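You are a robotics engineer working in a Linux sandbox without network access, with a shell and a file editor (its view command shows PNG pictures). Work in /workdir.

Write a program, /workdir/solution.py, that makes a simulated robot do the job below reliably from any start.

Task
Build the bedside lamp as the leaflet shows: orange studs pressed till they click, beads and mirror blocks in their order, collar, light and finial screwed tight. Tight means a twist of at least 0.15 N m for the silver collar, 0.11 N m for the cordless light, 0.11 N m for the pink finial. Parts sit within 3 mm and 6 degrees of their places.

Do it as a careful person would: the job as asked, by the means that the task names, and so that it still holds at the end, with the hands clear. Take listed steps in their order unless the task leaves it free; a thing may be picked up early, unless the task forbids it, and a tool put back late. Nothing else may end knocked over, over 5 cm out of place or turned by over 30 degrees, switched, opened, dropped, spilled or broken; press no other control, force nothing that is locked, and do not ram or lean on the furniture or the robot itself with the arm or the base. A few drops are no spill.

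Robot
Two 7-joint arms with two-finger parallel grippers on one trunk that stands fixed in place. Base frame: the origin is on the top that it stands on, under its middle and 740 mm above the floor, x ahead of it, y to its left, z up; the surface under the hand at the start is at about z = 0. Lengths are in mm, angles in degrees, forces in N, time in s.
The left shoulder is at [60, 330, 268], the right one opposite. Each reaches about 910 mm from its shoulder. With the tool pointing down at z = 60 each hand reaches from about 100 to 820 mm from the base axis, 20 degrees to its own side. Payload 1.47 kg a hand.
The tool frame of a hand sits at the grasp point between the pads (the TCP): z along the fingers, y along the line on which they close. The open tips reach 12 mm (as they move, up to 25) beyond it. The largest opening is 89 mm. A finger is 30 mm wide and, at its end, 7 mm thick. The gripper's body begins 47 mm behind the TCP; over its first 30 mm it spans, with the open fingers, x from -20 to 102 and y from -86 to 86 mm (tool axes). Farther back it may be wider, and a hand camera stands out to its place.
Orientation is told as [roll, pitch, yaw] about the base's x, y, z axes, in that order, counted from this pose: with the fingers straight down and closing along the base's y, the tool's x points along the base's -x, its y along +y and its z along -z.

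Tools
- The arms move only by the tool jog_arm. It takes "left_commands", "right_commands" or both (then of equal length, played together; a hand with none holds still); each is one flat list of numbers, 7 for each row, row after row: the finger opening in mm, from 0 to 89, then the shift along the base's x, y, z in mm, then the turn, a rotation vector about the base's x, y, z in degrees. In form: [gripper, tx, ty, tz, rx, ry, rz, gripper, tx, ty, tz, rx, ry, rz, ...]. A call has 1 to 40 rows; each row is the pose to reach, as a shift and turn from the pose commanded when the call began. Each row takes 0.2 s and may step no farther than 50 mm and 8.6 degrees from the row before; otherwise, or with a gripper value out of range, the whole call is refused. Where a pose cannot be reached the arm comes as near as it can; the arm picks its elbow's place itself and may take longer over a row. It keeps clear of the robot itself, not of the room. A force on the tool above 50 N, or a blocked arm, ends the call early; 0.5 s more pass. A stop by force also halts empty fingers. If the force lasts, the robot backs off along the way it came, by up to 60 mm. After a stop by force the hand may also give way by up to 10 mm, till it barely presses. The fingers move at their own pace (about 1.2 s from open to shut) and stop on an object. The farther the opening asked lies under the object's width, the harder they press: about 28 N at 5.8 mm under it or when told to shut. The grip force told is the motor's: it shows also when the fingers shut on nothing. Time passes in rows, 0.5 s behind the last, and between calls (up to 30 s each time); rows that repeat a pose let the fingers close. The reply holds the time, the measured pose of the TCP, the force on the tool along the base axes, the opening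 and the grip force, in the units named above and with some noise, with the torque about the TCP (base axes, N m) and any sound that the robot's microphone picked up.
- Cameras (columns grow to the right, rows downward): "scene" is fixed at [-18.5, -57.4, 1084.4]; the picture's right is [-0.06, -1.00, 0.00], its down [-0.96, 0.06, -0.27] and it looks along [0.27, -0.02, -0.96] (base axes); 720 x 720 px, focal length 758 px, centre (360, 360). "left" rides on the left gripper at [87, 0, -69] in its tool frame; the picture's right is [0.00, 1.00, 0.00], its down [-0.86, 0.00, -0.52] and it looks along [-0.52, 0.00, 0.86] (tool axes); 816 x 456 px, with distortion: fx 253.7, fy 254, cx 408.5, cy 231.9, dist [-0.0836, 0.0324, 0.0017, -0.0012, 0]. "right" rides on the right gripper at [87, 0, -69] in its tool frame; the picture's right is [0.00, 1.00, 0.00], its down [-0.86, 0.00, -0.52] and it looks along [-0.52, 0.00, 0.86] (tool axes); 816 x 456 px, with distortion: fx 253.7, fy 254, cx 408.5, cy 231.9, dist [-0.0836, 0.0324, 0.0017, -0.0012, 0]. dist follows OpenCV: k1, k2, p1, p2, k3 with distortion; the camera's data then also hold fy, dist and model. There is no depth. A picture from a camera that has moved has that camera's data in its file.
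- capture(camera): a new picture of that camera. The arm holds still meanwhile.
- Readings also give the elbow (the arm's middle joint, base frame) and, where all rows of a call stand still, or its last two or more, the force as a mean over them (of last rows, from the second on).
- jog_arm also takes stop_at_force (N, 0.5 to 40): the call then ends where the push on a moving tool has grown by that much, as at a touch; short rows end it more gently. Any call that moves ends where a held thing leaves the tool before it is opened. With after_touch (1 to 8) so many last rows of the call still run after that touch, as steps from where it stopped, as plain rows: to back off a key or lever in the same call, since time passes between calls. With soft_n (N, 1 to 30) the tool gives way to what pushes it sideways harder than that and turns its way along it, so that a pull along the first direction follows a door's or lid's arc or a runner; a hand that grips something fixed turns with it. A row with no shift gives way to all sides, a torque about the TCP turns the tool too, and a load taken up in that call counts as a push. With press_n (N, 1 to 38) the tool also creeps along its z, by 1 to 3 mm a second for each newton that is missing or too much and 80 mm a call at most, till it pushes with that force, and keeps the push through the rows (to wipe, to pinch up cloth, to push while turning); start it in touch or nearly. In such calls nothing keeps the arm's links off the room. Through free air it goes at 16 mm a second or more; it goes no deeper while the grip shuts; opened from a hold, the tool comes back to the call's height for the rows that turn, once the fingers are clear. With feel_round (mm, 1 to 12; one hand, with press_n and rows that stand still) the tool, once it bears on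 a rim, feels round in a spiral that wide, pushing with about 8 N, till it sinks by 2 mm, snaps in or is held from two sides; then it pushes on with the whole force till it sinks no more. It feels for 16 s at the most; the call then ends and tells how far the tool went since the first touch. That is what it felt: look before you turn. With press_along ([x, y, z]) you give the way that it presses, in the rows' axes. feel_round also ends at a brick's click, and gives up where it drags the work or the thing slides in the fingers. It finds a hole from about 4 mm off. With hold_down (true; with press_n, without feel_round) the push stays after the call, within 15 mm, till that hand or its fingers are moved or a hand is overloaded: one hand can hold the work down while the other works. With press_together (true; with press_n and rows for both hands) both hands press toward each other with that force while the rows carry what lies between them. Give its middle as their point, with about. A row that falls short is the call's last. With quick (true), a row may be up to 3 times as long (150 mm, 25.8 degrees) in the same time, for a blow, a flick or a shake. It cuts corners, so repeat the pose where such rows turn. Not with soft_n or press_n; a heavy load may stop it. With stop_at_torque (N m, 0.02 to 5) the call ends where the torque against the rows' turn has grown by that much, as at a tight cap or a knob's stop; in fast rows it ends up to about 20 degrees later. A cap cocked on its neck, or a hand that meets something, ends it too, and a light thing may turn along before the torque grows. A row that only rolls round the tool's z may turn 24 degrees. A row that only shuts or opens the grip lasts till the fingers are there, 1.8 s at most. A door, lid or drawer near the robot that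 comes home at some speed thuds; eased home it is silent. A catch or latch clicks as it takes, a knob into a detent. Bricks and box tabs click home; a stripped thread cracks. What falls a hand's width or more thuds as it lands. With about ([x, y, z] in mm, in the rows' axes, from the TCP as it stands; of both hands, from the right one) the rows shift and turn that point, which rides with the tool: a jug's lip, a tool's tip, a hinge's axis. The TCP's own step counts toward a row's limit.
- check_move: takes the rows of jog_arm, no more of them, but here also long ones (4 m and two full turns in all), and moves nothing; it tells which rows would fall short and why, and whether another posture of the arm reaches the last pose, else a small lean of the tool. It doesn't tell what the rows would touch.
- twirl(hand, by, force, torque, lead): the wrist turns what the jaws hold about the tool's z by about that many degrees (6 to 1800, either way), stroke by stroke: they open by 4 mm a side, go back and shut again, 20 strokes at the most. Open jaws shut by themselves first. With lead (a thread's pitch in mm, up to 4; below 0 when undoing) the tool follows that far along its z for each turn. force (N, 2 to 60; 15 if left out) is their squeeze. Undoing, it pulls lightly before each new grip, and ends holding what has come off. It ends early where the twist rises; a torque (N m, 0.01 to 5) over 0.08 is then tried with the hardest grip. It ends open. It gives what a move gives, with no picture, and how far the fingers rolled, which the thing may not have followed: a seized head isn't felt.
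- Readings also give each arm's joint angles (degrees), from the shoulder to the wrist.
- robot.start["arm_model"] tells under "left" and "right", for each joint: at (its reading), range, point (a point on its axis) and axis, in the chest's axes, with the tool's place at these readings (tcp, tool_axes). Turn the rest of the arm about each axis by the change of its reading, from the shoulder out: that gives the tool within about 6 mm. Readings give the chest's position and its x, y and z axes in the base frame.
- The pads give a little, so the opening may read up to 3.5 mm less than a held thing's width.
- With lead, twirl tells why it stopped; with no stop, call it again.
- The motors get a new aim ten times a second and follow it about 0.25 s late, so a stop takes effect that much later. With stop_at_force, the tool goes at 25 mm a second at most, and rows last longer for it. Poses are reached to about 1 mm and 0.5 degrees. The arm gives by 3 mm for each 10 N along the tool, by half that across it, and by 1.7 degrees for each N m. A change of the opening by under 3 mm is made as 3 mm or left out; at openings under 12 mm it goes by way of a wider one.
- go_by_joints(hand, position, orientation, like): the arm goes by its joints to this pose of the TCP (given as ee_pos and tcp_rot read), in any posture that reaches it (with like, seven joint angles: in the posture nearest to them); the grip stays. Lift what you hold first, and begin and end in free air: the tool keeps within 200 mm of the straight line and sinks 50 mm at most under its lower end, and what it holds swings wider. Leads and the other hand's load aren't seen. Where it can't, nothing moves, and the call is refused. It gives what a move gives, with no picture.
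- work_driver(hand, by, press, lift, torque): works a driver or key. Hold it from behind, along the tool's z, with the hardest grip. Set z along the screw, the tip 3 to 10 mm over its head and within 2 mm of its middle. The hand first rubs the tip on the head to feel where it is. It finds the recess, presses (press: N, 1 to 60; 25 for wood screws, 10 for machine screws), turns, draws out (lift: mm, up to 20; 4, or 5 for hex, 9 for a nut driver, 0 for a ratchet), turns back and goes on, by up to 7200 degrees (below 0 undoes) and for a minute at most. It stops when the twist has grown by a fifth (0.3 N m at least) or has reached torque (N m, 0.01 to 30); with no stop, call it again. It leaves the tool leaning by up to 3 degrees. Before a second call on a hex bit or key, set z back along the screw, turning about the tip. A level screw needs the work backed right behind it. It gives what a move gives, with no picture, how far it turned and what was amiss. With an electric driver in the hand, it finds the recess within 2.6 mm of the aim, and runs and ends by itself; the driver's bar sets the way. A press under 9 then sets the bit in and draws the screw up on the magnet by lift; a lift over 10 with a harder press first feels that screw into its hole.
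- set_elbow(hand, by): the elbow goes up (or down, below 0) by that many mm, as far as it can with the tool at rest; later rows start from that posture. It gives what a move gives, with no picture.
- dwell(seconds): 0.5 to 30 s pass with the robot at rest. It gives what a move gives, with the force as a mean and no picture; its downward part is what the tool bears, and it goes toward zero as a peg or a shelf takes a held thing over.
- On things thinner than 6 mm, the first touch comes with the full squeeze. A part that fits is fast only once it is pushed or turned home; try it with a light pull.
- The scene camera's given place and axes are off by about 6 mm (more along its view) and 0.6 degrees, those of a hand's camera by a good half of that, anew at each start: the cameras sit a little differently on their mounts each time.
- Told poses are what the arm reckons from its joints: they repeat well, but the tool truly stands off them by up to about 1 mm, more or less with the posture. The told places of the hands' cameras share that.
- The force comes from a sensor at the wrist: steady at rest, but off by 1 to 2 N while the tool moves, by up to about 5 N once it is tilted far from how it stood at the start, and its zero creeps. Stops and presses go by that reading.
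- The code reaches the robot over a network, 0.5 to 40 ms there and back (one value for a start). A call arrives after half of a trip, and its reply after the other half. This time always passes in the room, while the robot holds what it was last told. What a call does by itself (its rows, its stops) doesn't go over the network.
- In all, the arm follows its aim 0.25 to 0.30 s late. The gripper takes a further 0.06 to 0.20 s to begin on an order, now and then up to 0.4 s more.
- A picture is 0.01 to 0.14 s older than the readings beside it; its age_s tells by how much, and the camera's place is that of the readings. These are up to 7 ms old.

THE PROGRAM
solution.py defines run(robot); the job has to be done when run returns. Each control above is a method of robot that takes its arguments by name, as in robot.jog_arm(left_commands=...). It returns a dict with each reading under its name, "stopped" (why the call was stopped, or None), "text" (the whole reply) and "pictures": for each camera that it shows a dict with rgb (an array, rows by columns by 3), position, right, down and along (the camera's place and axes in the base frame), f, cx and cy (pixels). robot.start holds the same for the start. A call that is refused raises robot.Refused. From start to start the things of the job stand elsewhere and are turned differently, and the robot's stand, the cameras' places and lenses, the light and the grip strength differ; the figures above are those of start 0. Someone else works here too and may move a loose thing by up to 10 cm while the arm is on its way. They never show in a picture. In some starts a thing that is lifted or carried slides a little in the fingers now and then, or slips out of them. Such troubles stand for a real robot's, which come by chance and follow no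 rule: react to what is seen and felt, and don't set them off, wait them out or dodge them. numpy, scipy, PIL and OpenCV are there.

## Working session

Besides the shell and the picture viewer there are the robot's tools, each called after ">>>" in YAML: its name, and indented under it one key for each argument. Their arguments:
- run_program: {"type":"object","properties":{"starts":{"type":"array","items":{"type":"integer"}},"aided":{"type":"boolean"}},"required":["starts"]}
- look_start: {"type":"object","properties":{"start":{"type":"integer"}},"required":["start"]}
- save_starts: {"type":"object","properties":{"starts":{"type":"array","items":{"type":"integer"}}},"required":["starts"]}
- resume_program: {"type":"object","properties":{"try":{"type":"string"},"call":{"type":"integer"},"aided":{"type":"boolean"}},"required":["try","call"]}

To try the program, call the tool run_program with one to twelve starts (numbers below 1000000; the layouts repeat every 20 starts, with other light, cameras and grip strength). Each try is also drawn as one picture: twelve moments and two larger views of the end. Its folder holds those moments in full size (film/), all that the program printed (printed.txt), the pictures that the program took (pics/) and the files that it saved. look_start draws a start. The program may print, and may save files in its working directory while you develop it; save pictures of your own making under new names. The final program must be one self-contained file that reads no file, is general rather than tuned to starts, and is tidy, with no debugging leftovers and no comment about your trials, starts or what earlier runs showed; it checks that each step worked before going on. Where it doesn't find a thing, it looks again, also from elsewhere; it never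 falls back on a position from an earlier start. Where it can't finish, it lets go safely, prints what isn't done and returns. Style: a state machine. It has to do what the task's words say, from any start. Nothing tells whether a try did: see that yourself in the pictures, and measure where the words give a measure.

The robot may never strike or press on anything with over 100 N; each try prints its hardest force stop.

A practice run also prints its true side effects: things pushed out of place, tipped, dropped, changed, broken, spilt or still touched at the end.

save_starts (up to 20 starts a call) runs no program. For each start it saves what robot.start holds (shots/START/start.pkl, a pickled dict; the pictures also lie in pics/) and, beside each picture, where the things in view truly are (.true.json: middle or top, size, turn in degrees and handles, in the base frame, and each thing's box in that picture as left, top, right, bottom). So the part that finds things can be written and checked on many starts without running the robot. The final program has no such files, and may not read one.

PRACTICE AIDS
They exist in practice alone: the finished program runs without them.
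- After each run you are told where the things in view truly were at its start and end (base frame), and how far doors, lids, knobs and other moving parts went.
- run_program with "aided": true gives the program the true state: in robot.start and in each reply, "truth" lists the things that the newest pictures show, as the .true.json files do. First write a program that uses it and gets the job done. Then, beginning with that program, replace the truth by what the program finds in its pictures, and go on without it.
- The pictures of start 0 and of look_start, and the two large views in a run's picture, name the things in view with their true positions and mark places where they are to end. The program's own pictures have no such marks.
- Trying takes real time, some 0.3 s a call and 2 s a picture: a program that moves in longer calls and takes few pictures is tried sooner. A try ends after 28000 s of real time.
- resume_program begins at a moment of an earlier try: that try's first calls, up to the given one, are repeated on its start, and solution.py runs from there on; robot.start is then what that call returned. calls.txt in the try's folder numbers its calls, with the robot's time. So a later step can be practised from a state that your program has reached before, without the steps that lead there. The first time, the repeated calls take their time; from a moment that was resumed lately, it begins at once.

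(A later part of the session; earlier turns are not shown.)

```bash
cd /workdir; cat src/f_arm.py src/c_kit.py
```

```text
# ----------------------------------------------------------------------------- moving an arm

@dataclass
class Approach:
    """A straight way in to a pose, from a posture above everything on the table."""
    arm: "Arm"
    position: np.ndarray
    frame: np.ndarray
    way_out: np.ndarray
    opening: float
    entry: np.ndarray
    cost: float

    def is_like(self, other):
        return self.arm is other.arm and np.abs(self.entry - other.entry).max() < 25


class Arm:
    """One arm with its gripper and camera."""

    def __init__(self, robot, side, room):
        self.robot, self.side, self.room = robot, side, room
        self.sign = 1 if side == "left" else -1
        self.chain = Chain(robot.start["arm_model"][side], np.array(robot.start["chest position"]))
        self.home = self.posture([230, self.sign * 630, 430], 180 + self.sign * 50)
        self.other = None
        self.load = None
        self.opening = FULL_OPEN
        self.way_out, self.entry_height = UP, 0.0
        self.chance, self.variety = np.random.default_rng(0), 0.0
        self.read(robot.start)
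        self.idle_force = self.force
        self.mount = Mount(robot.start["pictures"][side], self.position, self.frame)

    def read(self, reply):
        self.position = np.array(reply[self.side + "_ee_pos"], float)
        self.frame = Rotation.from_euler("xyz", reply[self.side + "_tcp_rot"], degrees=True).as_matrix() @ TOOL_DOWN
        self.joints = np.array(reply[self.side + "_joint angles"], float)
        self.force = np.array(reply[self.side + "_contact_force"], float)
        self.width = reply[self.side + "_grip_width"]
        self.stopped, self.rolled = reply["stopped"], reply.get("fingers rolled", 0.0)
        self.listen(reply)
        self.reply = reply  # DEV

    def listen(self, reply):
        heard = str(reply.get("heard"))
        self.room.clicks = max(self.room.clicks + heard.count("snap") - heard.count("pop"), 0)

    def call(self, control, **arguments):
        try:
            self.read(getattr(self.robot, control)(**arguments))
        except self.robot.Refused as refusal:
            note("    refused", control, refusal, self.joints, arguments.get("like"))  # DEV
            raise Setback(f"{control} was refused") from refusal
        trace(self, control, arguments)  # DEV
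        if self.load and self.width < self.load.kind.width - 5:
            name, self.load, self.room.last_seen = self.load.kind.name, None, self.position
            raise Setback(f"the {name} slipped out of the fingers")

    @property
    def held(self):
        """The load in the base frame."""
        return self.load.moved(self.position, self.frame)

    @property
    def push(self):
        """The force on the tool, less what the sensor reads in free air."""
        return self.force - self.idle_force

    @property
    def give(self):
        """By how much that force has bent the arm."""
        return self.frame @ (GIVE * (self.push @ self.frame))

    def look(self):
        reply = self.robot.capture(camera=self.side)
        self.listen(reply)
        view = View(reply["pictures"][self.side], self.mount, Part(FINGERS, self.position, self.frame), self.width)
        record(self, view, reply)  # DEV
        return view

    # Straight moves

    def rows(self, shift, spin, pace):
        count = int(np.ceil(max(np.linalg.norm(shift) / pace, np.linalg.norm(spin) / 8, 1)))
        shares = np.r_[np.linspace(0, 1, min(count, 39) + 1)[1:], 1][:, None]
        rows = np.c_[np.full(len(shares), self.opening), shares * shift, shares * spin]
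        return {self.side + "_commands": rows.ravel().tolist()}

    def nudge(self, shift, spin=(0, 0, 0), pace=4.0, **options):
        """Moves the pose that the motors aim at."""
        self.call("jog_arm", **self.rows(shift, spin, pace), **options)

    def jog(self, position, frame=None, pace=40.0, **options):
        spin = turn_between(self.frame, self.frame if frame is None else frame)
        self.nudge(position - self.position, spin, pace, **options)

    def is_at(self, position, frame, within=3.0):
        return (np.linalg.norm(position - self.position) < within
                and np.linalg.norm(turn_between(self.frame, frame)) < within)

    def move(self, position, frame=None, pace=40.0, **options):
        """Goes straight to a pose and makes sure that it got there."""
        frame = self.frame if frame is None else frame
        self.jog(position, frame, pace, **options)
        if not self.stopped and not self.is_at(position, frame, 2.0):
            self.jog(position, frame, pace, **options)
        if not self.is_at(position, frame):
            raise Setback(f"the {self.side} hand did not get through")

    def can_move(self, position, frame):
        rows = self.rows(position - self.position, turn_between(self.frame, frame), 40.0)
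        return "every row is in reach" in self.robot.check_move(**rows)["text"]

    def stand(self, rows=1, **options):
        self.call("jog_arm", **{self.side + "_commands": [self.opening, 0, 0, 0, 0, 0, 0] * rows}, **options)

    def set_opening(self, opening):
        self.opening = float(np.clip(opening, 0, FULL_OPEN))
        self.stand()

    def release(self):
        """Opens the fingers and tells where the load was left."""
        part, self.load = self.held, None
        self.set_opening(part.kind.width + SPREAD)
        return part

    # Moves in touch

    def relax(self):
        """Gives way to what pushes on the tool, till it is nearly free."""
        for _ in range(6):
            if np.abs(self.give).max() > 0.55:
                self.nudge(self.give)

    def feel_down(self, push, spiral):
        """Feels round on a rim for the way in, and pushes on till the load sinks no more."""
        self.stand(5, press_n=push, feel_round=spiral, press_along=[0, 0, -1])
        self.relax()

    def press_for_click(self, most):
        """Pushes down step by step, giving way sideways, till a click or that force; then lets off."""
        way = np.zeros(3)
        while not self.room.clicks and self.push[2] < most and way[2] > -3 * most * GIVE[2]:
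            shift = np.round(self.give * [1, 1, 0] - UP * 2)
            self.nudge(shift)
            if self.stopped:
                return
            way += shift
        self.nudge(-way)

    def is_held_back(self):
        """Whether the load resists a light pull."""
        self.nudge(UP * 4, pace=0.8, stop_at_force=4)
        held = bool(self.stopped) or self.push[2] < -3
        note('    pull', held)  # DEV
        self.relax()
        return held

    # Keeping clear

    def posture(self, position, yaw):
        return self.chain.solve(np.array([position], float), hand_frame(yaw)[None])[0][0]

    def solids(self, q):
        """This arm in a posture, with the room that the robot wants between it and the other one."""
        model, balls = self.chain, self.chain.links(q[None])[0]
        position, frame = model.pose(q)
        waist = model.foot + UP * 160
        rods = ((model.foot, waist, 100), (waist, model.shoulder + UP * 90, 135), (model.shoulder, balls[3], 125),
                (balls[3], balls[8], 125), (balls[8], position + frame[:, 2] * 50, 150))
        return [Solid.rod(*rod) for rod in rods]

    def gaps(self, q, position, frame, opening, solids, other):
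        """Room left for the fingers and for the rest of the arm."""
        robot = STAND + other
        own = robot + self.chain.column
        fingers = placed(finger_points(opening), position, frame)
        rest = np.minimum(clearance(solids + own, placed(BODY, position, frame)),
                          clearance(solids + robot, self.chain.links(q), Chain.LINK_RADII))
        return np.minimum(clearance(solids, fingers), clearance(own, fingers) - 5), rest

    def level(self, frame):
        """Height of the TCP at which the hand and its load pass over everything."""
        points = np.vstack([BODY, finger_points(20.0)] + ([self.load.points()] if self.load else []))
        return self.room.top() + 30 - (points @ np.swapaxes(frame, -1, -2))[..., 2].min(-1)

    def approaches(self, position, frame, opening, cost, solids, way_out=UP):
        """Those of the poses that the arm can come to on a straight way."""
        q, fine = self.chain.solve(position, frame)
        way_out = np.broadcast_to(way_out, position.shape)
        rise = np.maximum(self.level(frame) - position[:, 2], 0) / way_out[:, 2]
        cost = cost + np.abs(q) @ [0, 0, 1 / 60, 0, 1 / 120, 0, 1 / 360] + (q[:, 2] / 55) ** 2
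        cost += 0.6 * self.is_parked + self.chance.uniform(0, self.variety, len(q))
        left, parked = np.flatnonzero(fine), self.other.solids(self.other.home)
        finger_gap, body_gap, slack = np.full((3, len(q)), 40.0)
        for share in (0, 0.04, 0.1, 0.18, 0.28, 0.4, 0.52, 0.64, 0.76, 0.88, 1):
            if not len(left):
                return []
            at = position[left] + way_out[left] * (rise[left] * share)[:, None]
            q[left], fine = self.chain.follow(q[left], at, frame[left], 3)
            fingers, rest = self.gaps(q[left], at, frame[left], opening, solids, parked)
            finger_gap[left], body_gap[left] = np.minimum(finger_gap[left], fingers), np.minimum(body_gap[left], rest)
            slack[left] = np.minimum(slack[left], self.chain.slack(q[left]))
            left = left[fine & (fingers > 0.5) & (rest > 4) & (slack[left] > 4)]
        cost = cost + 20 / np.maximum(body_gap, 1) + 20 / np.maximum(slack, 1)
        return [Approach(self, position[i], frame[i], way_out[i], opening, q[i], cost[i]) for i in left]

    # Long moves

    def is_clear(self, start, end):
        """Whether the arm and its load pass everything while the joints turn evenly."""
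        q = np.linspace(start, end, int(np.abs(end - start).max() / 4) + 2)
        position, frame, _, _ = self.chain.forward(q)
        solids, other = self.room.solids(), self.other.solids(self.other.joints)
        gaps = [*self.gaps(q, position, frame, self.width, solids, other)]
        if self.load:
            load = placed(self.load.points(), position, frame)
            gaps.append(clearance(solids + STAND + self.chain.column + other, load))
        return all(gap.min() > min(12, gap[0] - 1, gap[-1] - 1)
                   for gap in (np.min(gaps, 0), position[:, 2] - self.level(frame) + 28))

    def raised(self, q, by):
        position, frame = self.chain.pose(q)
        return self.chain.follow(q[None], position + UP * by, frame, 8)[0][0]

    def rise(self, most=np.inf):
        """Backs out the way it came in, and goes up to above everything, or nearly if its reach ends there."""
        goal = min(self.level(self.frame), self.position[2] + most)
        entry = goal if self.way_out[2] > 0.99 else min(goal, self.entry_height)
        for way, height in ((self.way_out, entry), (UP, goal)):
            if height - self.position[2] > 3:
                self.jog(self.position + way * (height - self.position[2]) / way[2])
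        if goal - self.position[2] > (15 if self.stopped else 80):
            raise Setback(f"the {self.side} hand cannot rise")

    def travel(self, goal):
        """Goes by the joints to a posture, over everything on the table."""
        self.rise()
        middle = self.posture([330, self.sign * 230, self.room.top() + 200], 180)
        lifted = [[self.raised(self.joints, by), self.raised(goal, by)] for by in (60, 130, 200)]
        routes = [[], lifted[0][:1], lifted[0][1:], [middle], *lifted, [lifted[1][0], middle, lifted[1][1]]]
        for route in routes:
            stops = [self.joints, *route, goal]
            if all(self.is_clear(a, b) for a, b in zip(stops, stops[1:])):
                for q in stops[1:]:
                    self.go_by_joints(q)
                return
        raise Setback(f"no free way for the {self.side} arm")

    def go_by_joints(self, q):
        """Turns the joints evenly to a posture, in stages where the hand swings wide."""
        path = self.chain.forward(np.linspace(self.joints, q, 9))[0]
        swing = np.linalg.norm(path - np.linspace(path[0], path[-1], 9), axis=1).max()
        if swing > 130 or path[:, 2].min() < path[[0, -1], 2].min() - 35:
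            self.go_by_joints((self.joints + q) / 2)
            return self.go_by_joints(q)
        position, frame = self.chain.pose(q)
        if np.abs(q - self.joints).max() > 2:
            angles = Rotation.from_matrix(frame @ TOOL_DOWN).as_euler("xyz", degrees=True)
            self.call("go_by_joints", hand=self.side, position=position.tolist(), orientation=angles.tolist(),
                      like=q.tolist())
            if not self.is_at(position, frame, 6.0):
                raise Setback(f"the {self.side} arm stopped on its way")
        self.way_out, self.idle_force = UP, self.force

    @property
    def is_parked(self):
        return self.is_at(*self.chain.pose(self.home), 10.0)

    def park(self):
        if not self.is_parked:
            self.travel(self.home)

    def reaches(self, approach):
        """Goes to the start of an approach, and tells whether the robot confirms the way in from there."""
        self.rise()
        load = self.load
        try:
            self.travel(approach.entry)
        except Setback:
            if self.load is not load:
                raise
            note('   travel failed', sys.exc_info()[1])  # DEV
            return False
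        self.way_out, self.entry_height = approach.way_out, self.position[2]
        return self.can_move(approach.position, approach.frame) or bool(note('   way in refused', np.round(approach.position), np.round(approach.entry)))  # DEV
        return self.can_move(approach.position, approach.frame)


# ----------------------------------------------------------------------------- the kit

PLAIN, BRIGHT, DARK = np.zeros(3), np.array([1.0, 0, 0]), np.array([-1.0, 0, 0])
TINTS = {"orange": [0, 1, 0], "blue": [0, -1, 0], "pink": [0, 0, 1]}


def edge(point, along, one, other, crease=True, weight=1.0, tint=PLAIN):
    """A sample of an edge: its middle, the stretch it stands for and the normals of its two faces.

    An edge that is no crease shows only as part of the outline. The tint tells how the part differs
    there from what lies behind it.
    """
    return np.array([point, along, one, other, [crease, weight, 0], tint], float)


def turned_edges(profile, sides=36, sharp=50.0, weight=1.0, tint=PLAIN):
    """Edge samples of a turned or square piece, given as (radius, height) from its foot up."""
    profile = np.array(profile, float)
    slopes = unit(np.diff(profile, axis=0))
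    outward = np.c_[slopes[:, 1], -slopes[:, 0]]
    half = 180.0 / sides
    corner = 1 / np.cos(np.radians(half)) if sides == 4 else 1.0
    rows = []

    def add(a, b, *looks):
        count = int(np.ceil(np.linalg.norm(b - a) / 4))
        rows.extend(edge(a + (b - a) * (i + 0.5) / count, (b - a) / count, *looks) for i in range(count))

    for angle in np.arange(sides) * 2 * half:
        left, right = ([heading(angle + side) * r * corner + UP * z for r, z in profile] for side in (-half, half))
        faces, following = ([heading(angle + side) * r + UP * z for r, z in outward] for side in (0, 2 * half))
        for i in range(len(profile)):
            below, above = faces[max(i - 1, 0)], faces[min(i, len(faces) - 1)]
            if below is above and abs(below[2]) == 1 and profile[i, 0] < 5:
                add(*(left[i], right[i])[::int(below[2])], below, above, True, 2 * weight, BRIGHT)
            else:
                crease = below is above or angle_between(below, above) > sharp
                add(left[i], right[i], below, above, crease, weight, tint)
            if i and profile[i, 1] > profile[i - 1, 1]:
                add(right[i - 1], right[i], below, following[i - 1], False, weight, tint)
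    return np.array(rows)


def moved_edges(edges, position, frame=np.eye(3)):
    edges = np.concatenate([edges[:, :4] @ frame.T, edges[:, 4:]], 1)
    edges[:, 0] += position
    return edges


def dot_edges(middle, radius, weight):
    """The rim of a small bright face that looks up."""
    stretch = radius * np.pi / 6
    return np.array([edge(middle + heading(angle) * radius, heading(angle - 90) * stretch, UP, UP, True, weight, BRIGHT)
                     for angle in range(0, 360, 30)])


def spoke_edges(inner, outer, height, width):
    return np.array([edge(heading(angle) * r + heading(angle + 90) * side + UP * height, heading(angle) * 4, UP, UP)
                     for angle, r, side in product((0, 120, 240), np.arange(inner, outer, 4), (-width / 2, width / 2))])


def finger_edges():
    """The outline of the fully open fingers as their camera sees it, in the tool frame."""
    x, y, z = np.eye(3)
    lines = (((14, 52.5, -2), (14, 52.5, 9), x, y), ((14, 53.5, -22), (14, 53.5, -10), x, y),
             ((14, 47.5, 11.35), (14, 51.5, 11.35), x, z), ((-10, 44.4, 10.2), (9, 44.4, 10.2), -y, z),
             ((-14.4, 44.4, -12), (-14.4, 44.4, 6), -y, -x))
    one = np.array([edge(point, np.subtract(b, a) / 4, face, other, tint=DARK)
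                    for a, b, face, other in lines for point in np.linspace(a, b, 4)])
    return np.vstack([one, moved_edges(one, 0, np.diag([1, -1, 1]))])


@dataclass(eq=False)
class Kind:
    """Shape and look of a part; heights count from its foot along its axis."""
    name: str
    colour: str
    blocks: tuple            # (radius, from, to) of the solids that wrap it
    edges: np.ndarray
    period: int = 0          # turn about its axis after which it looks the same; 0 if round
    tilts: tuple = ()        # tilts at which it can come to rest, other than upright
    wobble: float = 5.0      # tilt from which it still falls back on its foot
    grip: float = 0.0        # height that goes between the pads
    depth: float = 0.0       # how far the finger tips reach beyond that
    width: float = 0.0       # the opening that it is held with
    twist: float = 0.0       # N m to which it is screwed, somewhat over the least that is asked
    pitch: float = 1.25      # of its thread
    travel: float = 0.0      # from where the thread catches to the seat

    def __post_init__(self):
        self.radius, self.height = self.blocks[0][0], self.blocks[-1][2]
        self.square, self.large = self.period in (90, 360), self.radius > 30


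def bead(colour, look):
    profile = ((4, 0), (12.5, 0), (16.5, 2.5), (16.5, 10.5), (12.5, 13), (4, 13))
    edges = turned_edges(profile, sharp=90, tint=TINTS.get(look, PLAIN))
    return Kind(colour + " bead", look, ((16.5, 0, 13),), edges,
                tilts=(28, 90), wobble=40, grip=6.5, depth=4.5, width=31.5)


FINGERS = Kind("fingers", "black", ((0, 0, 0),), finger_edges())
MAT_TOP = 10.0
PLATE_TOP, POST_TOP, POST_RADIUS = 22.0, 167.0, 4.0
PINS = np.array([[36.0, 36, 0], [-36, 36, 0], [-36, -36, 0], [36, -36, 0]])
STUD = Kind("orange stud", "orange", ((9, 0, 18),),
            turned_edges(((2.7, 0), (8.6, 0), (8.6, 12.8), (3.8, 18), (0, 18)), sharp=80, tint=TINTS["orange"]),
            tilts=(90, 180), wobble=28, grip=8, depth=4.5, width=17.3)
BLACK_BEAD, PINK_BEAD, BLUE_BEAD = bead("black", "dark"), bead("pink", "pink"), bead("blue", "blue")
BLOCK = Kind("mirror block", "pale", ((14, 0, 28),),
             turned_edges(((4.3, 0.7), (13.8, 0.7), (13.8, 27.3), (4.3, 27.3)), 4),
             period=90, tilts=(25, 90), wobble=25, grip=20, depth=17.5, width=27.9)
COLLAR = Kind("silver collar", "pale", ((14.5, 0, 16), (4, 16, 24)), np.vstack(
    [turned_edges(((4, 0), (14.4, 0), (14.4, 15.5), (0, 15.5))), turned_edges(((3.2, 19), (3.2, 24), (0, 24)), 12)]),
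    tilts=(28, 90, 146), wobble=36, grip=8, depth=5, width=27.5, twist=0.21, travel=3.7)
LIGHT = Kind("cordless light", "pale", ((21, 0, 54), (3, 54, 73)), np.vstack(
    [turned_edges(((4, 0), (21, 0), (21, 12))), turned_edges(((21, 12), (21, 53), (0, 53))),
     turned_edges(((2.5, 57), (2.5, 72), (0, 72)), 12)]),
    tilts=(90,), grip=40, depth=10, width=39.5, twist=0.16, travel=3.7)
SHADE = Kind("lamp shade", "white", ((62.5, 0, 74), (12.5, 74, 82)), np.vstack(
    [turned_edges(((62.4, 0), (62.4, 74), (0, 74)), 48), turned_edges(((12.5, 82), (3, 82)), 24),
     spoke_edges(18, 58, 72.3, 3.7)]), period=120, grip=79.5, depth=4.5, width=24.0)
FINIAL = Kind("pink finial", "pink", ((12, 0, 22),),
              turned_edges(((3, 0), (12, 0), (12, 15.5), (4, 22), (0, 22)), sharp=80, tint=TINTS["pink"]),
              tilts=(90, 180), wobble=30, grip=9.5, depth=5, width=23.0, twist=0.16, pitch=1.0, travel=5.9)


@dataclass(eq=False)
class Part:
    """A part with the place of its foot's middle and its axes."""
    kind: Kind
    foot: np.ndarray
    frame: np.ndarray
    score: float = 0.0
    evidence: float = 0.0

    @property
    def axis(self):
        return self.frame[:, 2]

    @property
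    def tilt(self):
        return angle_between(UP, self.axis)

    @property
    def yaw(self):
        return bearing(self.frame[:, 0])

    @property
    def centre(self):
        """Middle of its body."""
        return self.at(self.kind.blocks[0][2] / 2)

    @property
    def bottom(self):
        """Height of its lowest point."""
        return self.points()[:, 2].min() if self.tilt > 1 else self.foot[2]

    def at(self, height):
        return self.foot + self.axis * height

    def is_same(self, other):
        return other is not None and other.kind is self.kind and np.linalg.norm(other.foot - self.foot) < 10

    def moved(self, position, frame):
        """The same part as seen from outside a frame that stands at this pose."""
        return Part(self.kind, frame @ self.foot + position, frame @ self.frame, self.score)

    def seen_from(self, position, frame):
        return self.moved(-position @ frame, frame.T)

    def points(self):
        return placed(self.kind.edges[::3, 0], self.foot, self.frame)

    def solids(self):
        return [Solid(self.at((low + high) / 2), np.array([r, r, (high - low) / 2]), self.frame, not self.kind.square)
                for r, low, high in self.kind.blocks]


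@dataclass(eq=False)
class Step:
    """One step of the leaflet."""
    kind: Kind
    place: np.ndarray        # of the part's foot, in the axes of the lamp's base
    lead_in: float           # how far over that place it meets its pin or post
    lean: float = 0.0        # of the hand, so that the post passes it and no block is spun by a fall

    @property
    def part(self):
        return Part(self.kind, self.place, np.eye(3))


STACK = ((BLACK_BEAD, 22, 0), (BLOCK, 35, 35), (PINK_BEAD, 63, 35), (BLOCK, 76, 35),
         (BLUE_BEAD, 104, 0), (BLOCK, 117, 0), (BLACK_BEAD, 145, 0))
LEAFLET = ([Step(STUD, pin + UP * PLATE_TOP, 8.5) for pin in PINS]
           + [Step(kind, UP * height, POST_TOP - height, lean) for kind, height, lean in STACK]
           + [Step(COLLAR, UP * 158, 9), Step(LIGHT, UP * 174.6, 7.5),
              Step(SHADE, UP * 158.6, 17), Step(FINIAL, UP * 240.6, 7)])


def lamp_shape(steps):
    """The lamp after so many steps, by the marks that show best: its plate, studs, bare pins and bare post."""
    edges = [turned_edges(((50, 20), (0, 20)), 4, weight=0.6)]
    edges += [moved_edges(STUD.edges, step.place) for step in LEAFLET[:steps] if step.kind is STUD]
    edges += [dot_edges(pin + UP * 30.5, 2.4, 4) for pin in PINS[steps:]]
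    if steps < len(PINS) + len(STACK):
        edges.append(turned_edges(((4, 140), (4, 166), (0, 166)), 12, sharp=100))
    return Kind("lamp base", "dark", ((50, 0, PLATE_TOP), (4, PLATE_TOP, POST_TOP)), np.vstack(edges),
                period=360 if 0 < steps < len(PINS) else 90)


LAMPS = [lamp_shape(steps) for steps in range(len(LEAFLET) + 1)]
```

```bash
cd /workdir; cat src/e_room.py src/g_plans.py src/z_dev.py
```

```text
# ----------------------------------------------------------------------------- the room

LEAST_SCORE, SURE_SCORE = 0.25, 0.36
CELL = 3.0           # of the grid on which the table is searched
DEBUG = []  # DEV


def resting(kind, spot, floor, tilt=0.0, angle=0.0):
    """A part on a floor with its middle over a spot, turned or tipped towards some angle."""
    axis = UP * np.cos(np.radians(tilt)) + heading(angle) * np.sin(np.radians(tilt))
    part = Part(kind, np.zeros(3), upright_frame(axis, angle))
    part.foot = (spot - part.centre) * [1, 1, 0] + UP * (floor - part.bottom)
    return part


class Room:
    """What has been seen so far: the mat, the lamp as far as it is built, and the loose parts."""

    def __init__(self):
        self.mat = Solid.box((120, -600, -10), (470, 600, MAT_TOP))
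        self.columns = []
        self.base = None
        self.loose = []
        self.built = []          # in the axes of the base, so that they move with it
        self.begin_step()

    def begin_step(self):
        self.unchecked = False   # the step's part may be on the lamp, but that is not confirmed
        self.clicks = 0          # heard of the step's stud, less the pops with which it came off again
        self.last_seen = None    # where something went missing
        self.phantoms = []       # what seemed a part from afar and was none from close by
        self.may_lean = True     # the hand has not yet failed at the step's lean

    @property
    def step(self):
        return LEAFLET[len(self.built)]

    @property
    def place(self):
        """The step's part as it is to end."""
        return self.on_base(self.step.part)

    @property
    def lean(self):
        """Of the hand that fits the step's part."""
        return self.step.lean * self.may_lean

    @property
    def rail(self):
        """How far ahead the mat ends, at the rail before the leaflet."""
        return self.mat.centre[0] + self.mat.half[0]

    @property
    def lamp(self):
        """The shape by which the lamp is found now."""
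        return LAMPS[len(self.stack())]

    def on_base(self, part):
        return part.moved(self.base.foot, self.base.frame)

    def stack(self):
        """All that is or may be on the base, in its axes."""
        return self.built + ([self.step.part] if self.unchecked else [])

    def floor(self, point):
        """Height of what lies under a point: the table, the mat or the base's plate."""
        below = point * [1, 1, 0]
        height = MAT_TOP * (self.mat.distance(below) < 0)
        if self.base:
            height = height + PLATE_TOP * (self.base.solids()[0].distance(below + UP * (MAT_TOP + 5)) < 0)
        return height

    def top(self):
        """Height that a hand and its load have to pass over."""
        lamp = MAT_TOP + max([POST_TOP] + [part.at(part.kind.height)[2] for part in self.stack()])
        return max([lamp] + [part.points()[:, 2].max() for part in self.loose if part.kind is SHADE])

    def furniture(self):
        rail, lean = self.rail, turn([0, 36, 0])
        leaflet = Solid(np.array([rail + 14, self.mat.centre[1], 0]) + lean @ [20, 0, 165],
                        np.array([20, 250, 175]), lean)
        return [Solid.box((-400, -900, -100), (900, 900, 0)), self.mat, leaflet,
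                Solid.box((rail, -700, 0), (rail + 12, 700, 26)), Solid.box((rail + 215, -900, 0), (1200, 900, 1500))]

    def parts(self):
        return self.loose + ([self.base, *map(self.on_base, self.stack())] if self.base else [])

    def solids(self, without=None):
        parts = [part for part in self.parts() if not part.is_same(without)]
        return self.furniture() + [solid for part in parts for solid in part.solids()]

    def measure_mat(self, views):
        """Finds the mat's edges, where its grey meets the wood."""
        def span(xs, ys, axis):
            points = lattice(xs, ys, [MAT_TOP]).reshape(len(xs), -1, 3)
            woody = seen_from_above(views, points, lambda colours, _: colours[..., 0] > 1.3 * colours[..., 2] + 0.02)
            steps, wood = (xs, ys)[axis], np.median(woody, axis=1 - axis) > 0.5
            middle = len(steps) // 2
            if not (wood[:middle].any() and wood[middle:].any()):
                raise Setback("the mat's edges do not show")
            return steps[:middle][wood[:middle]].max() - 1, steps[middle:][wood[middle:]].min() + 1

        near, far = span(np.arange(60.0, 600), np.arange(-300.0, 300, 10), 0)
        right, left = span(np.arange(near + 20, far - 20, 8), np.arange(-680.0, 680), 1)
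        self.mat = Solid.box((near, right, -10), (far, left, MAT_TOP))

    def best_views(self, point, views, most=5):
        """The nearest views in which nothing stands before a point."""
        solids = STAND + self.columns + [solid for part in self.parts()
                                         if np.linalg.norm(part.centre - point) > 15 for solid in part.solids()]
        views = [view for view in views if view.shows(point)
                 and clearance(solids, np.linspace(point, view.position, 50)[2:], enough=1.0) > 0]
        return sorted(views, key=lambda view: np.linalg.norm(view.position - point))[:most]

    def locate(self, kind, spot, views):
        """The poses near a spot in which the part can rest, the one that fits the views best first."""
        span = 4.0 if kind.large else 12.0
        floors = set(self.floor(spot + lattice([-1, 1], [-1, 1], [0]) * (kind.radius + 2)))
        poses = []
        for tilt in (0, *kind.tilts):
            angles = np.arange(0, kind.period or 1, 6) if tilt % 180 == 0 else np.arange(0, 360, 20)
            guesses = [slide(resting(kind, spot, floor, tilt, angle), views, span)
                       for floor, angle in product(floors, angles)]
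            for guess in ranked(guesses)[:3]:
                adjust([(guess, views, TUMBLING if tilt % 90 else SETTLING)], (3, 3, 2, 2, 2))
                sunk = min(np.array(list(floors)) - guess.bottom, key=abs)
                rate(guess, views)
                guess.evidence *= 1.0 if tilt == 0 else 0.9 if len(floors) > 1 or tilt > 45 else 0.65
                guess.evidence *= np.exp(-(sunk / 7) ** 2)
                guess.foot = guess.foot + UP * sunk * (tilt % 90 == 0)
                if tilt % 90 == 0 or guess.tilt > 12:
                    poses.append(guess)
        if self.may_have_fallen(kind) and ranked(poses)[0].score < 0.55:
            poses += self.locate_fallen(kind, spot, views)
        return ranked(poses)

    def may_have_fallen(self, kind):
        """Whether this is the shade and the hand may have lost it."""
        return kind is SHADE and self.step.kind is SHADE and self.base is not None

    def locate_fallen(self, kind, spot, views):
        """Poses near a spot in which the shade hangs on the light, leans on something or lies on its side."""
        hangs, guesses, poses = apart(spot, self.base.foot) < 50, [], []
        coarse, medium = ([view.shrunk(by) for view in views] for by in (6, 2))
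        for tilt, angle in product((12, 28, 44, 60) if hangs else (12, 28, 90), range(0, 360, 15)):
            guess = resting(kind, spot, MAT_TOP, tilt, angle)
            guess.foot[2] += self.place.centre[2] - guess.centre[2] - 0.4 * tilt if hangs else 0
            guesses.append(slide(guess, coarse, 24.0))
        guesses = ranked(guesses)[:20]
        for guess in guesses:
            adjust([(guess, coarse, TUMBLING * 3)], (3, 3, 3, 2, 2, 2))
        for guess in ranked(rate(guess, coarse) for guess in guesses)[:8]:
            adjust([(guess, medium, TUMBLING)], (4, 3, 2))
            spun = [Part(kind, guess.foot, guess.frame @ turn(UP * angle)) for angle in range(0, kind.period, 6)]
            poses.append(ranked(rate(part, medium) for part in spun)[0])
            adjust([(poses[-1], views, TUMBLING)], (4, 3, 2, 2))
        return [part for part in poses if rate(part, views).score > LEAST_SCORE + 0.05]

    def locate_fitted(self, views):
        """The step's part if it shows in its place, else None."""
        place = self.place
        guesses = [rate(Part(place.kind, place.at(height), turn(UP * angle) @ place.frame), views)
                   for angle in range(0, place.kind.period or 1, 5) for height in (0, 2, 4.5, place.kind.travel)]
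        part = ranked(guesses)[0]
        adjust([(part, views, SETTLING[2:])], (3, 2, 2, 2))
        audit('check', rate(part, views), views, 'high %.1f askew %.1f' % (part.foot[2] - place.foot[2], wrap(part.yaw - place.yaw, 90)))  # DEV
        high = part.foot[2] - place.foot[2]
        return part if rate(part, views).score > LEAST_SCORE and -4 < high < 4 + place.kind.travel else None

    def forget_moved(self, views, around):
        """Drops the loose parts near a point that the views do not show where they were."""
        for part in [part for part in self.loose if apart(part.centre, around) < 160]:
            near = self.best_views(part.centre, views)
            if len(near) > 1 and rate(slide(part, near, 2.0), near).score < 0.6 * LEAST_SCORE:
                audit('forgot', part, near)  # DEV
                self.loose.remove(part)

    def spots(self, kind, views, by_rim=False):
        """Free places where a kind's colour or its rim shows, the likeliest first."""
        def measure(colours, shown):
            like = likeness(colours, kind.colour)
            return like * standing_out(colours, shown, floor > 0) if kind.colour == "pale" else like

        low, high = self.mat.centre - self.mat.half, self.mat.centre + self.mat.half
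        xs = np.arange(low[0] - 230, high[0] + 15, CELL)
        points = lattice(xs, np.arange(low[1] - 110, high[1] + 110, CELL), [0]).reshape(len(xs), -1, 3)
        floor, size, height = self.floor(points), kind.radius / CELL, kind.blocks[0][2]
        if by_rim:
            points[..., 2] = MAT_TOP + height - 1
            evidence = rim_fit(seen_from_above(views, points, edginess), size, kind.square)
        else:
            points[..., 2] = floor + min(height * 0.7, kind.radius * 1.4)
            like = seen_from_above(views, points, measure)
            evidence = cv2.GaussianBlur(like, (0, 0), size * 0.5) - 0.6 * cv2.GaussianBlur(like, (0, 0), size * 1.6)
        peaks = (evidence == cv2.dilate(evidence, np.ones((9, 9)))) & (evidence > 0.06)
        peaks[:2] = peaks[:, :2] = peaks[:, -2:] = False
        return [spot for spot in points[peaks][np.argsort(-evidence[peaks])] if self.is_vacant(spot, 0)]

    def is_vacant(self, spot, radius):
        """Whether a thing of this radius can lie at a spot."""
        taken = STAND[:1] + self.columns + [part.solids()[-1 if part is self.base else 0] for part in self.parts()
                                            if part is self.base or part.foot[2] < 60]
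        return spot[0] < self.rail and clearance(taken, np.linspace(spot * [1, 1, 0], spot, 4)) > radius

    def search(self, kinds, views, around=None):
        """Adds to the room as many parts of these kinds as show in the views."""
        wanted, found = list(kinds), []
        for kind in dict.fromkeys(kinds):
            likely = [self.spots(kind, views, kind.large)]
            if self.may_have_fallen(kind):
                likely += [self.spots(kind, views), [self.place.centre]]
            close = ([spot for spot in spots if around is None or apart(spot, around) < 200] for spots in likely)
            for spot in chain(*(spots[:wanted.count(kind) + (2 if kind.large else 12)] for spots in close)):
                near = self.best_views(spot, views)
                if len(near) > 1:
                    found.append(self.locate(kind, spot, near)[0])
                    found[-1].score -= 0.1 * sum(map(found[-1].is_same, self.phantoms))
        for part in sorted(found, key=lambda part: (part.kind.colour not in TINTS, -part.score)):
            possible = self.may_have_fallen(part.kind) or self.is_vacant(part.centre, 0.4 * part.kind.radius)
            if part.kind in wanted and part.score > LEAST_SCORE and possible:
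                wanted.remove(part.kind)
                if part.kind is self.lamp:
                    self.base = part
                else:
                    self.loose.append(part)
            elif DEBUG: DEBUG.append(part)  # DEV


# ----------------------------------------------------------------------------- choosing hand poses

LEANS = np.arange(-40, 86, 5)
LEANED = np.array([hand_frame(0, lean) for lean in LEANS])


def cheapest(arms, position, frame, cost, ways, solids):
    """Yields approaches to the poses that can be reached, the cheapest first.

    Each way is an opening, a slant (0 from above, 1 along the fingers) and what it costs.
    """
    found, order = [], np.argsort(cost)
    for start in range(0, len(order), 60):
        batch = order[start:start + 60]
        while found and found[0].cost < cost[batch[0]] + 2:
            yield found.pop(0)
        for arm, (opening, slant, extra) in product(arms, ways):
            way_out = unit(UP * (1 - slant) - frame[batch, :, 2] * slant)
            found += arm.approaches(position[batch], frame[batch], opening, cost[batch] + extra, solids, way_out)
        found.sort(key=lambda approach: approach.cost)
    yield from found


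def from_above(arms, point, held_at, frames, opening):
    """Approaches that lower a point, given in the tool frame, onto a point of the room."""
    frames, solids = np.array(frames), arms[0].room.solids()
    return cheapest(arms, point - frames @ held_at, frames, np.zeros(len(frames)), [(opening, 0, 0)], solids)


def viewpoints(arms, point, distance, earlier, solids, subject):
    """Approaches from which a camera sees a point, from another side than the earlier views."""
    yaws, leans = lattice(np.arange(0, 360, 20), [0, -20, -40, 20], [0]).T[:2]
    frame = np.array([hand_frame(yaw, lean) for yaw, lean in zip(yaws, leans)])
    position = point - frame[:, :, 2] * distance
    lens = position + frame @ LENS
    cost = np.abs(leans + 8) / 12
    for view in earlier:
        cost += 3 * np.maximum(unit(lens - point) @ unit(view.position - point) - 0.65, 0) / 0.35 * 2
    sight = np.linspace(point, lens, 40, axis=1)[:, 3:]
    cost += 10 * (clearance(solids + STAND + arms[0].room.columns, sight) < 8)
    in_the_way = solids + (subject.solids() if subject else [])
    yield from cheapest(arms, position, frame, cost, [(FULL_OPEN, 1, 0)], in_the_way)


def rightings(load):
    """For each lean of the hand: what it costs to set its load down so, and the TCP's height over the floor."""
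    kind, upward = load.kind, LEANED[:, 2].T
    under_load = -(load.points() @ upward).min(0)
    under_hand = np.maximum(6 - (BODY @ upward).min(0), 1.5 - (finger_points(kind.width) @ upward).min(0))
    fall = np.maximum(under_hand - under_load, 0)
    tilt = np.degrees(np.arccos(np.clip(load.axis @ upward, -1, 1)))
    cost = np.where(tilt < kind.wobble, 6 * (tilt / kind.wobble) ** 2, 15 + np.abs(tilt - 90) / 3)
    return cost + fall / 3 + (LEANS / 60) ** 4, under_load + fall


def can_fit(load, room):
    """Whether a part sits straight and deep enough in the fingers to go to its place as it is."""
    kind, grip = load.kind, load.at(load.kind.grip)
    if angle_between(load.axis, UP @ hand_frame(0, room.lean)) > 6 or tip_reach(kind.width) - grip[2] < kind.depth / 4:
        return False
    if not room.lean:
        return abs(grip[0]) < (3.0 if kind.twist else 7.0)
    post = Solid.rod(load.foot, load.at(room.step.lead_in), POST_RADIUS)
    return (abs(grip[0]) < 12 and post.distance(BODY).min() > 4.2
            and ((finger_points(kind.width) - load.foot) @ load.axis).min() > -0.8)


def grip_yaws(part):
    """Yaws of the hand that suit a part, each with its cost: the fingers should close across its axis."""
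    if part.kind.square:
        return [(bearing(side) + turned, 0) for side in part.frame.T[:2] if abs(side[2]) < 0.4 for turned in (90, 270)]
    lying = np.hypot(*part.axis[:2])
    askew = [(turned, abs(np.sin(np.radians(turned))) * lying) for turned in range(0, 360, 15)]
    return [(bearing(part.axis) + turned, 30 * share * (share > 0.1)) for turned, share in askew if share < 0.6]


def grips(arms, part):
    """Approaches that take a part by its sides: fit for its place if that can be, else fit for righting it."""
    kind, room = part.kind, arms[0].room
    shares = (1, 0.7, 0.45, 0.2) + (1.5,) * int(60 < part.tilt < 120)
    poses = []
    for (yaw, askew), lean in product(grip_yaws(part), LEANS):
        frame = hand_frame(yaw, lean)
        tried = lean % 10 == 0 or lean == room.lean or part.tilt > 8 and not askew
        for shift, share in product((0, -5, 5, -9, 9), shares) if tried else ():
            position = part.at(kind.grip) - frame @ [shift, 0, tip_reach(kind.width) - kind.depth * share]
            poses.append((position, frame, askew + abs(shift) / 4 + abs(lean - room.lean) / 20 + 6 * (1 - share)))
    position, frame, cost = (np.array(column) for column in zip(*poses))
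    others = room.solids(part)
    free = clearance(others, placed(finger_points(kind.width), position, frame), enough=2.0) > 0.7
    position, frame, cost = position[free], frame[free], cost[free]
    for i, pose in enumerate(zip(position, frame)):
        load = part.seen_from(*pose)
        cost[i] += 0 if can_fit(load, room) else 8 + room.lean / 6 + rightings(load)[0].min()
    for miss in lattice([-2, 2], [-2, 2], [0]) if len(cost) else ():
        fingers = placed(finger_points(kind.width + SPREAD), position + miss, frame)
        cost += 1.5 * (clearance(others, fingers, enough=2.0) < 0)
    ways = [(kind.width + SPREAD, 0.8, 1)]
    if not (kind is SHADE and part.bottom > 60):     # a shade that hangs on the light comes off along its own axis
        ways += [(kind.width + SPREAD, 0, 0), (kind.width + SPREAD / 2, 0, 3)]
    return cheapest(arms, position, frame, cost, ways, room.solids())


def landed(part):
    """How a part comes to rest on the mat when it is let go."""
    return resting(part.kind, part.centre, MAT_TOP, 0 if part.tilt < part.kind.wobble else 90,
                   part.yaw if part.tilt < 10 else bearing(part.axis))


def set_downs(arm):
    """Approaches that put the arm's load on a free spot of the mat, as upright as can be and good to take again."""
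    room, load = arm.room, arm.load
    inner = room.mat.half - load.kind.radius
    low, high = room.mat.centre - inner + 35, room.mat.centre + inner - 50
    spots = lattice(np.arange(high[0], low[0], -30), np.arange(low[1], high[1], 30), [MAT_TOP])
    solids = [solid for part in room.parts() for solid in part.solids()]
    free = clearance(solids, spots[:, None] + UP * 8, enough=200.0) - load.kind.radius
    lamp = room.base.foot if room.base else room.mat.centre
    awkward = 240 / np.maximum(free, 1) + np.abs(spots[:, 1] - arm.sign * 150) / 200
    for middle, room_wanted in ((arm.chain.shoulder, 310), (arm.other.chain.shoulder, 310), (lamp, 170)):
        awkward += np.maximum(room_wanted - np.linalg.norm((spots - middle)[:, :2], axis=1), 0) / 10
    costs, heights = rightings(load)
    poses = []
    for spot, i, yaw in product(np.argsort(awkward)[:25], np.argsort(costs)[:4], range(0, 360, 30)):
        frame = hand_frame(yaw, LEANS[i])
        position = (spots[spot] - frame @ load.centre) * [1, 1, 0] + UP * (MAT_TOP + heights[i])
        poses.append((position, frame, costs[i] + awkward[spot]))
    position, frame, cost = (np.array(column) for column in zip(*poses))
    found = cheapest([arm], position, frame, cost, [(load.kind.width + SPREAD, 0, 0)], room.solids())
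    weighed = []
    for approach in islice(found, 14):
        part = landed(load.moved(approach.position, approach.frame))
        again = next((grip.cost for grip in grips([arm, arm.other], part)), 60)
        approach.cost += again
        weighed.append(approach)
        if len(weighed) > 2 and again < (17 if part.tilt > 45 else 6) + room.lean / 6:
            break
    return chain(sorted(weighed, key=lambda approach: approach.cost), found)


def fittings(arm):
    """Approaches that bring the arm's load to its pin or post, square with the base."""
    load, room = arm.load, arm.room
    period = np.gcd(load.kind.period, 90) if load.kind.period else 5
    yaws = room.place.yaw - bearing(hand_frame(0, room.lean) @ load.frame[:, 0]) + np.arange(0, 360, period)
    foot = room.place.at(0 if load.kind is STUD or room.lean else room.step.lead_in)
    return from_above([arm], foot, load.foot, [hand_frame(yaw, room.lean) for yaw in yaws], load.kind.width + SPREAD)
import sys, pickle, time, traceback  # DEV
np.set_printoptions(precision=1, suppress=True, linewidth=200)  # DEV
TRACE, LOG, T0 = [], [], time.time()  # DEV
def note(*words):  # DEV
    if not TRACE: TRACE.append(open('trace.txt', 'w', buffering=1))  # DEV
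    print(*words, file=TRACE[0])  # DEV
def trace(arm, control, arguments):  # DEV
    extra = {k: v for k, v in arguments.items() if not k.endswith('commands') and k not in ('hand', 'position', 'orientation', 'like')}  # DEV
    rpy = Rotation.from_matrix(arm.frame @ TOOL_DOWN).as_euler('xyz', degrees=True)  # DEV
    note('      .', arm.side[0], control[:5], extra or '', np.round(arm.position, 1), np.round(rpy).astype(int), 'F', np.round(arm.force).astype(int), 'w', arm.width, np.round(arm.joints).astype(int) if control[0] == 'g' else '', (arm.stopped or '')[:130].replace('stopped in row', 'row'), arm.reply.get('heard') or '', [l.split(':')[1] for l in arm.reply['text'].splitlines() if 'first touch:' in l] or '')  # DEV
def record(arm, view, reply):  # DEV
    view.truth, view.number = reply.get('truth') or [], len(LOG)  # DEV
    pic = dict(reply['pictures'][arm.side]); pic['rgb'] = cv2.imencode('.png', pic['rgb'], [cv2.IMWRITE_PNG_COMPRESSION, 3])[1]  # DEV
    pose = lambda p: (p.kind.name, p.foot.copy(), p.frame.copy()) if p else None  # DEV
    entry = dict(tag=sys._getframe(2).f_code.co_name, side=arm.side, pic=pic, position=arm.position, frame=arm.frame, width=arm.width, truth=view.truth, load=pose(arm.load), mount=(arm.mount.place, arm.mount.axes, arm.mount.error.copy()), base=pose(arm.room.base), built=len(arm.room.built), loose=[pose(p) for p in arm.room.loose])  # DEV
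    LOG.append(0); pickle.dump(entry, open('views.pks', 'ab'))  # DEV
def truth_of(part, views):  # DEV
    things = [t for v in views for t in v.truth if t['name'].split()[-1] == part.kind.name.split()[-1] and t['name'][:3] == part.kind.name[:3]]  # DEV
    return min(things[::-1], key=lambda t: round(np.linalg.norm(t['centre'] - part.at(part.kind.height / 2)))) if things else None  # DEV
def audit(tag, part, views, *more):  # DEV
    t = truth_of(part, views)  # DEV
    against = ('err', part.at(part.kind.height / 2) - t['centre'], 'true tilt', t['tilt'], 'yaw', t['yaw'], t['foot_top_z']) if t else ()  # DEV
    note('   ', tag, '#%d' % views[-1].number, part.kind.name, part.foot, 'tilt %d yaw %d score %.2f' % (part.tilt, part.yaw, part.score), *more, *against)  # DEV
def in_hand(arm, view, part):  # DEV
    held = arm.held; t = truth_of(held, [view])  # DEV
    off = (t['centre'] - held.at(held.kind.height / 2)) @ arm.frame if t else None  # DEV
    note('    in hand #%d' % view.number, part.kind.name, 'score %.2f -> %.2f' % (held.score, part.score), 'seen', ((part.foot - held.foot) @ arm.frame)[:2], 'true', off, 'tilt', t and (t['tilt'], round(held.tilt)))  # DEV
def dump():  # DEV
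    print('real time', round(time.time() - T0), 'pictures', len(LOG))  # DEV
```

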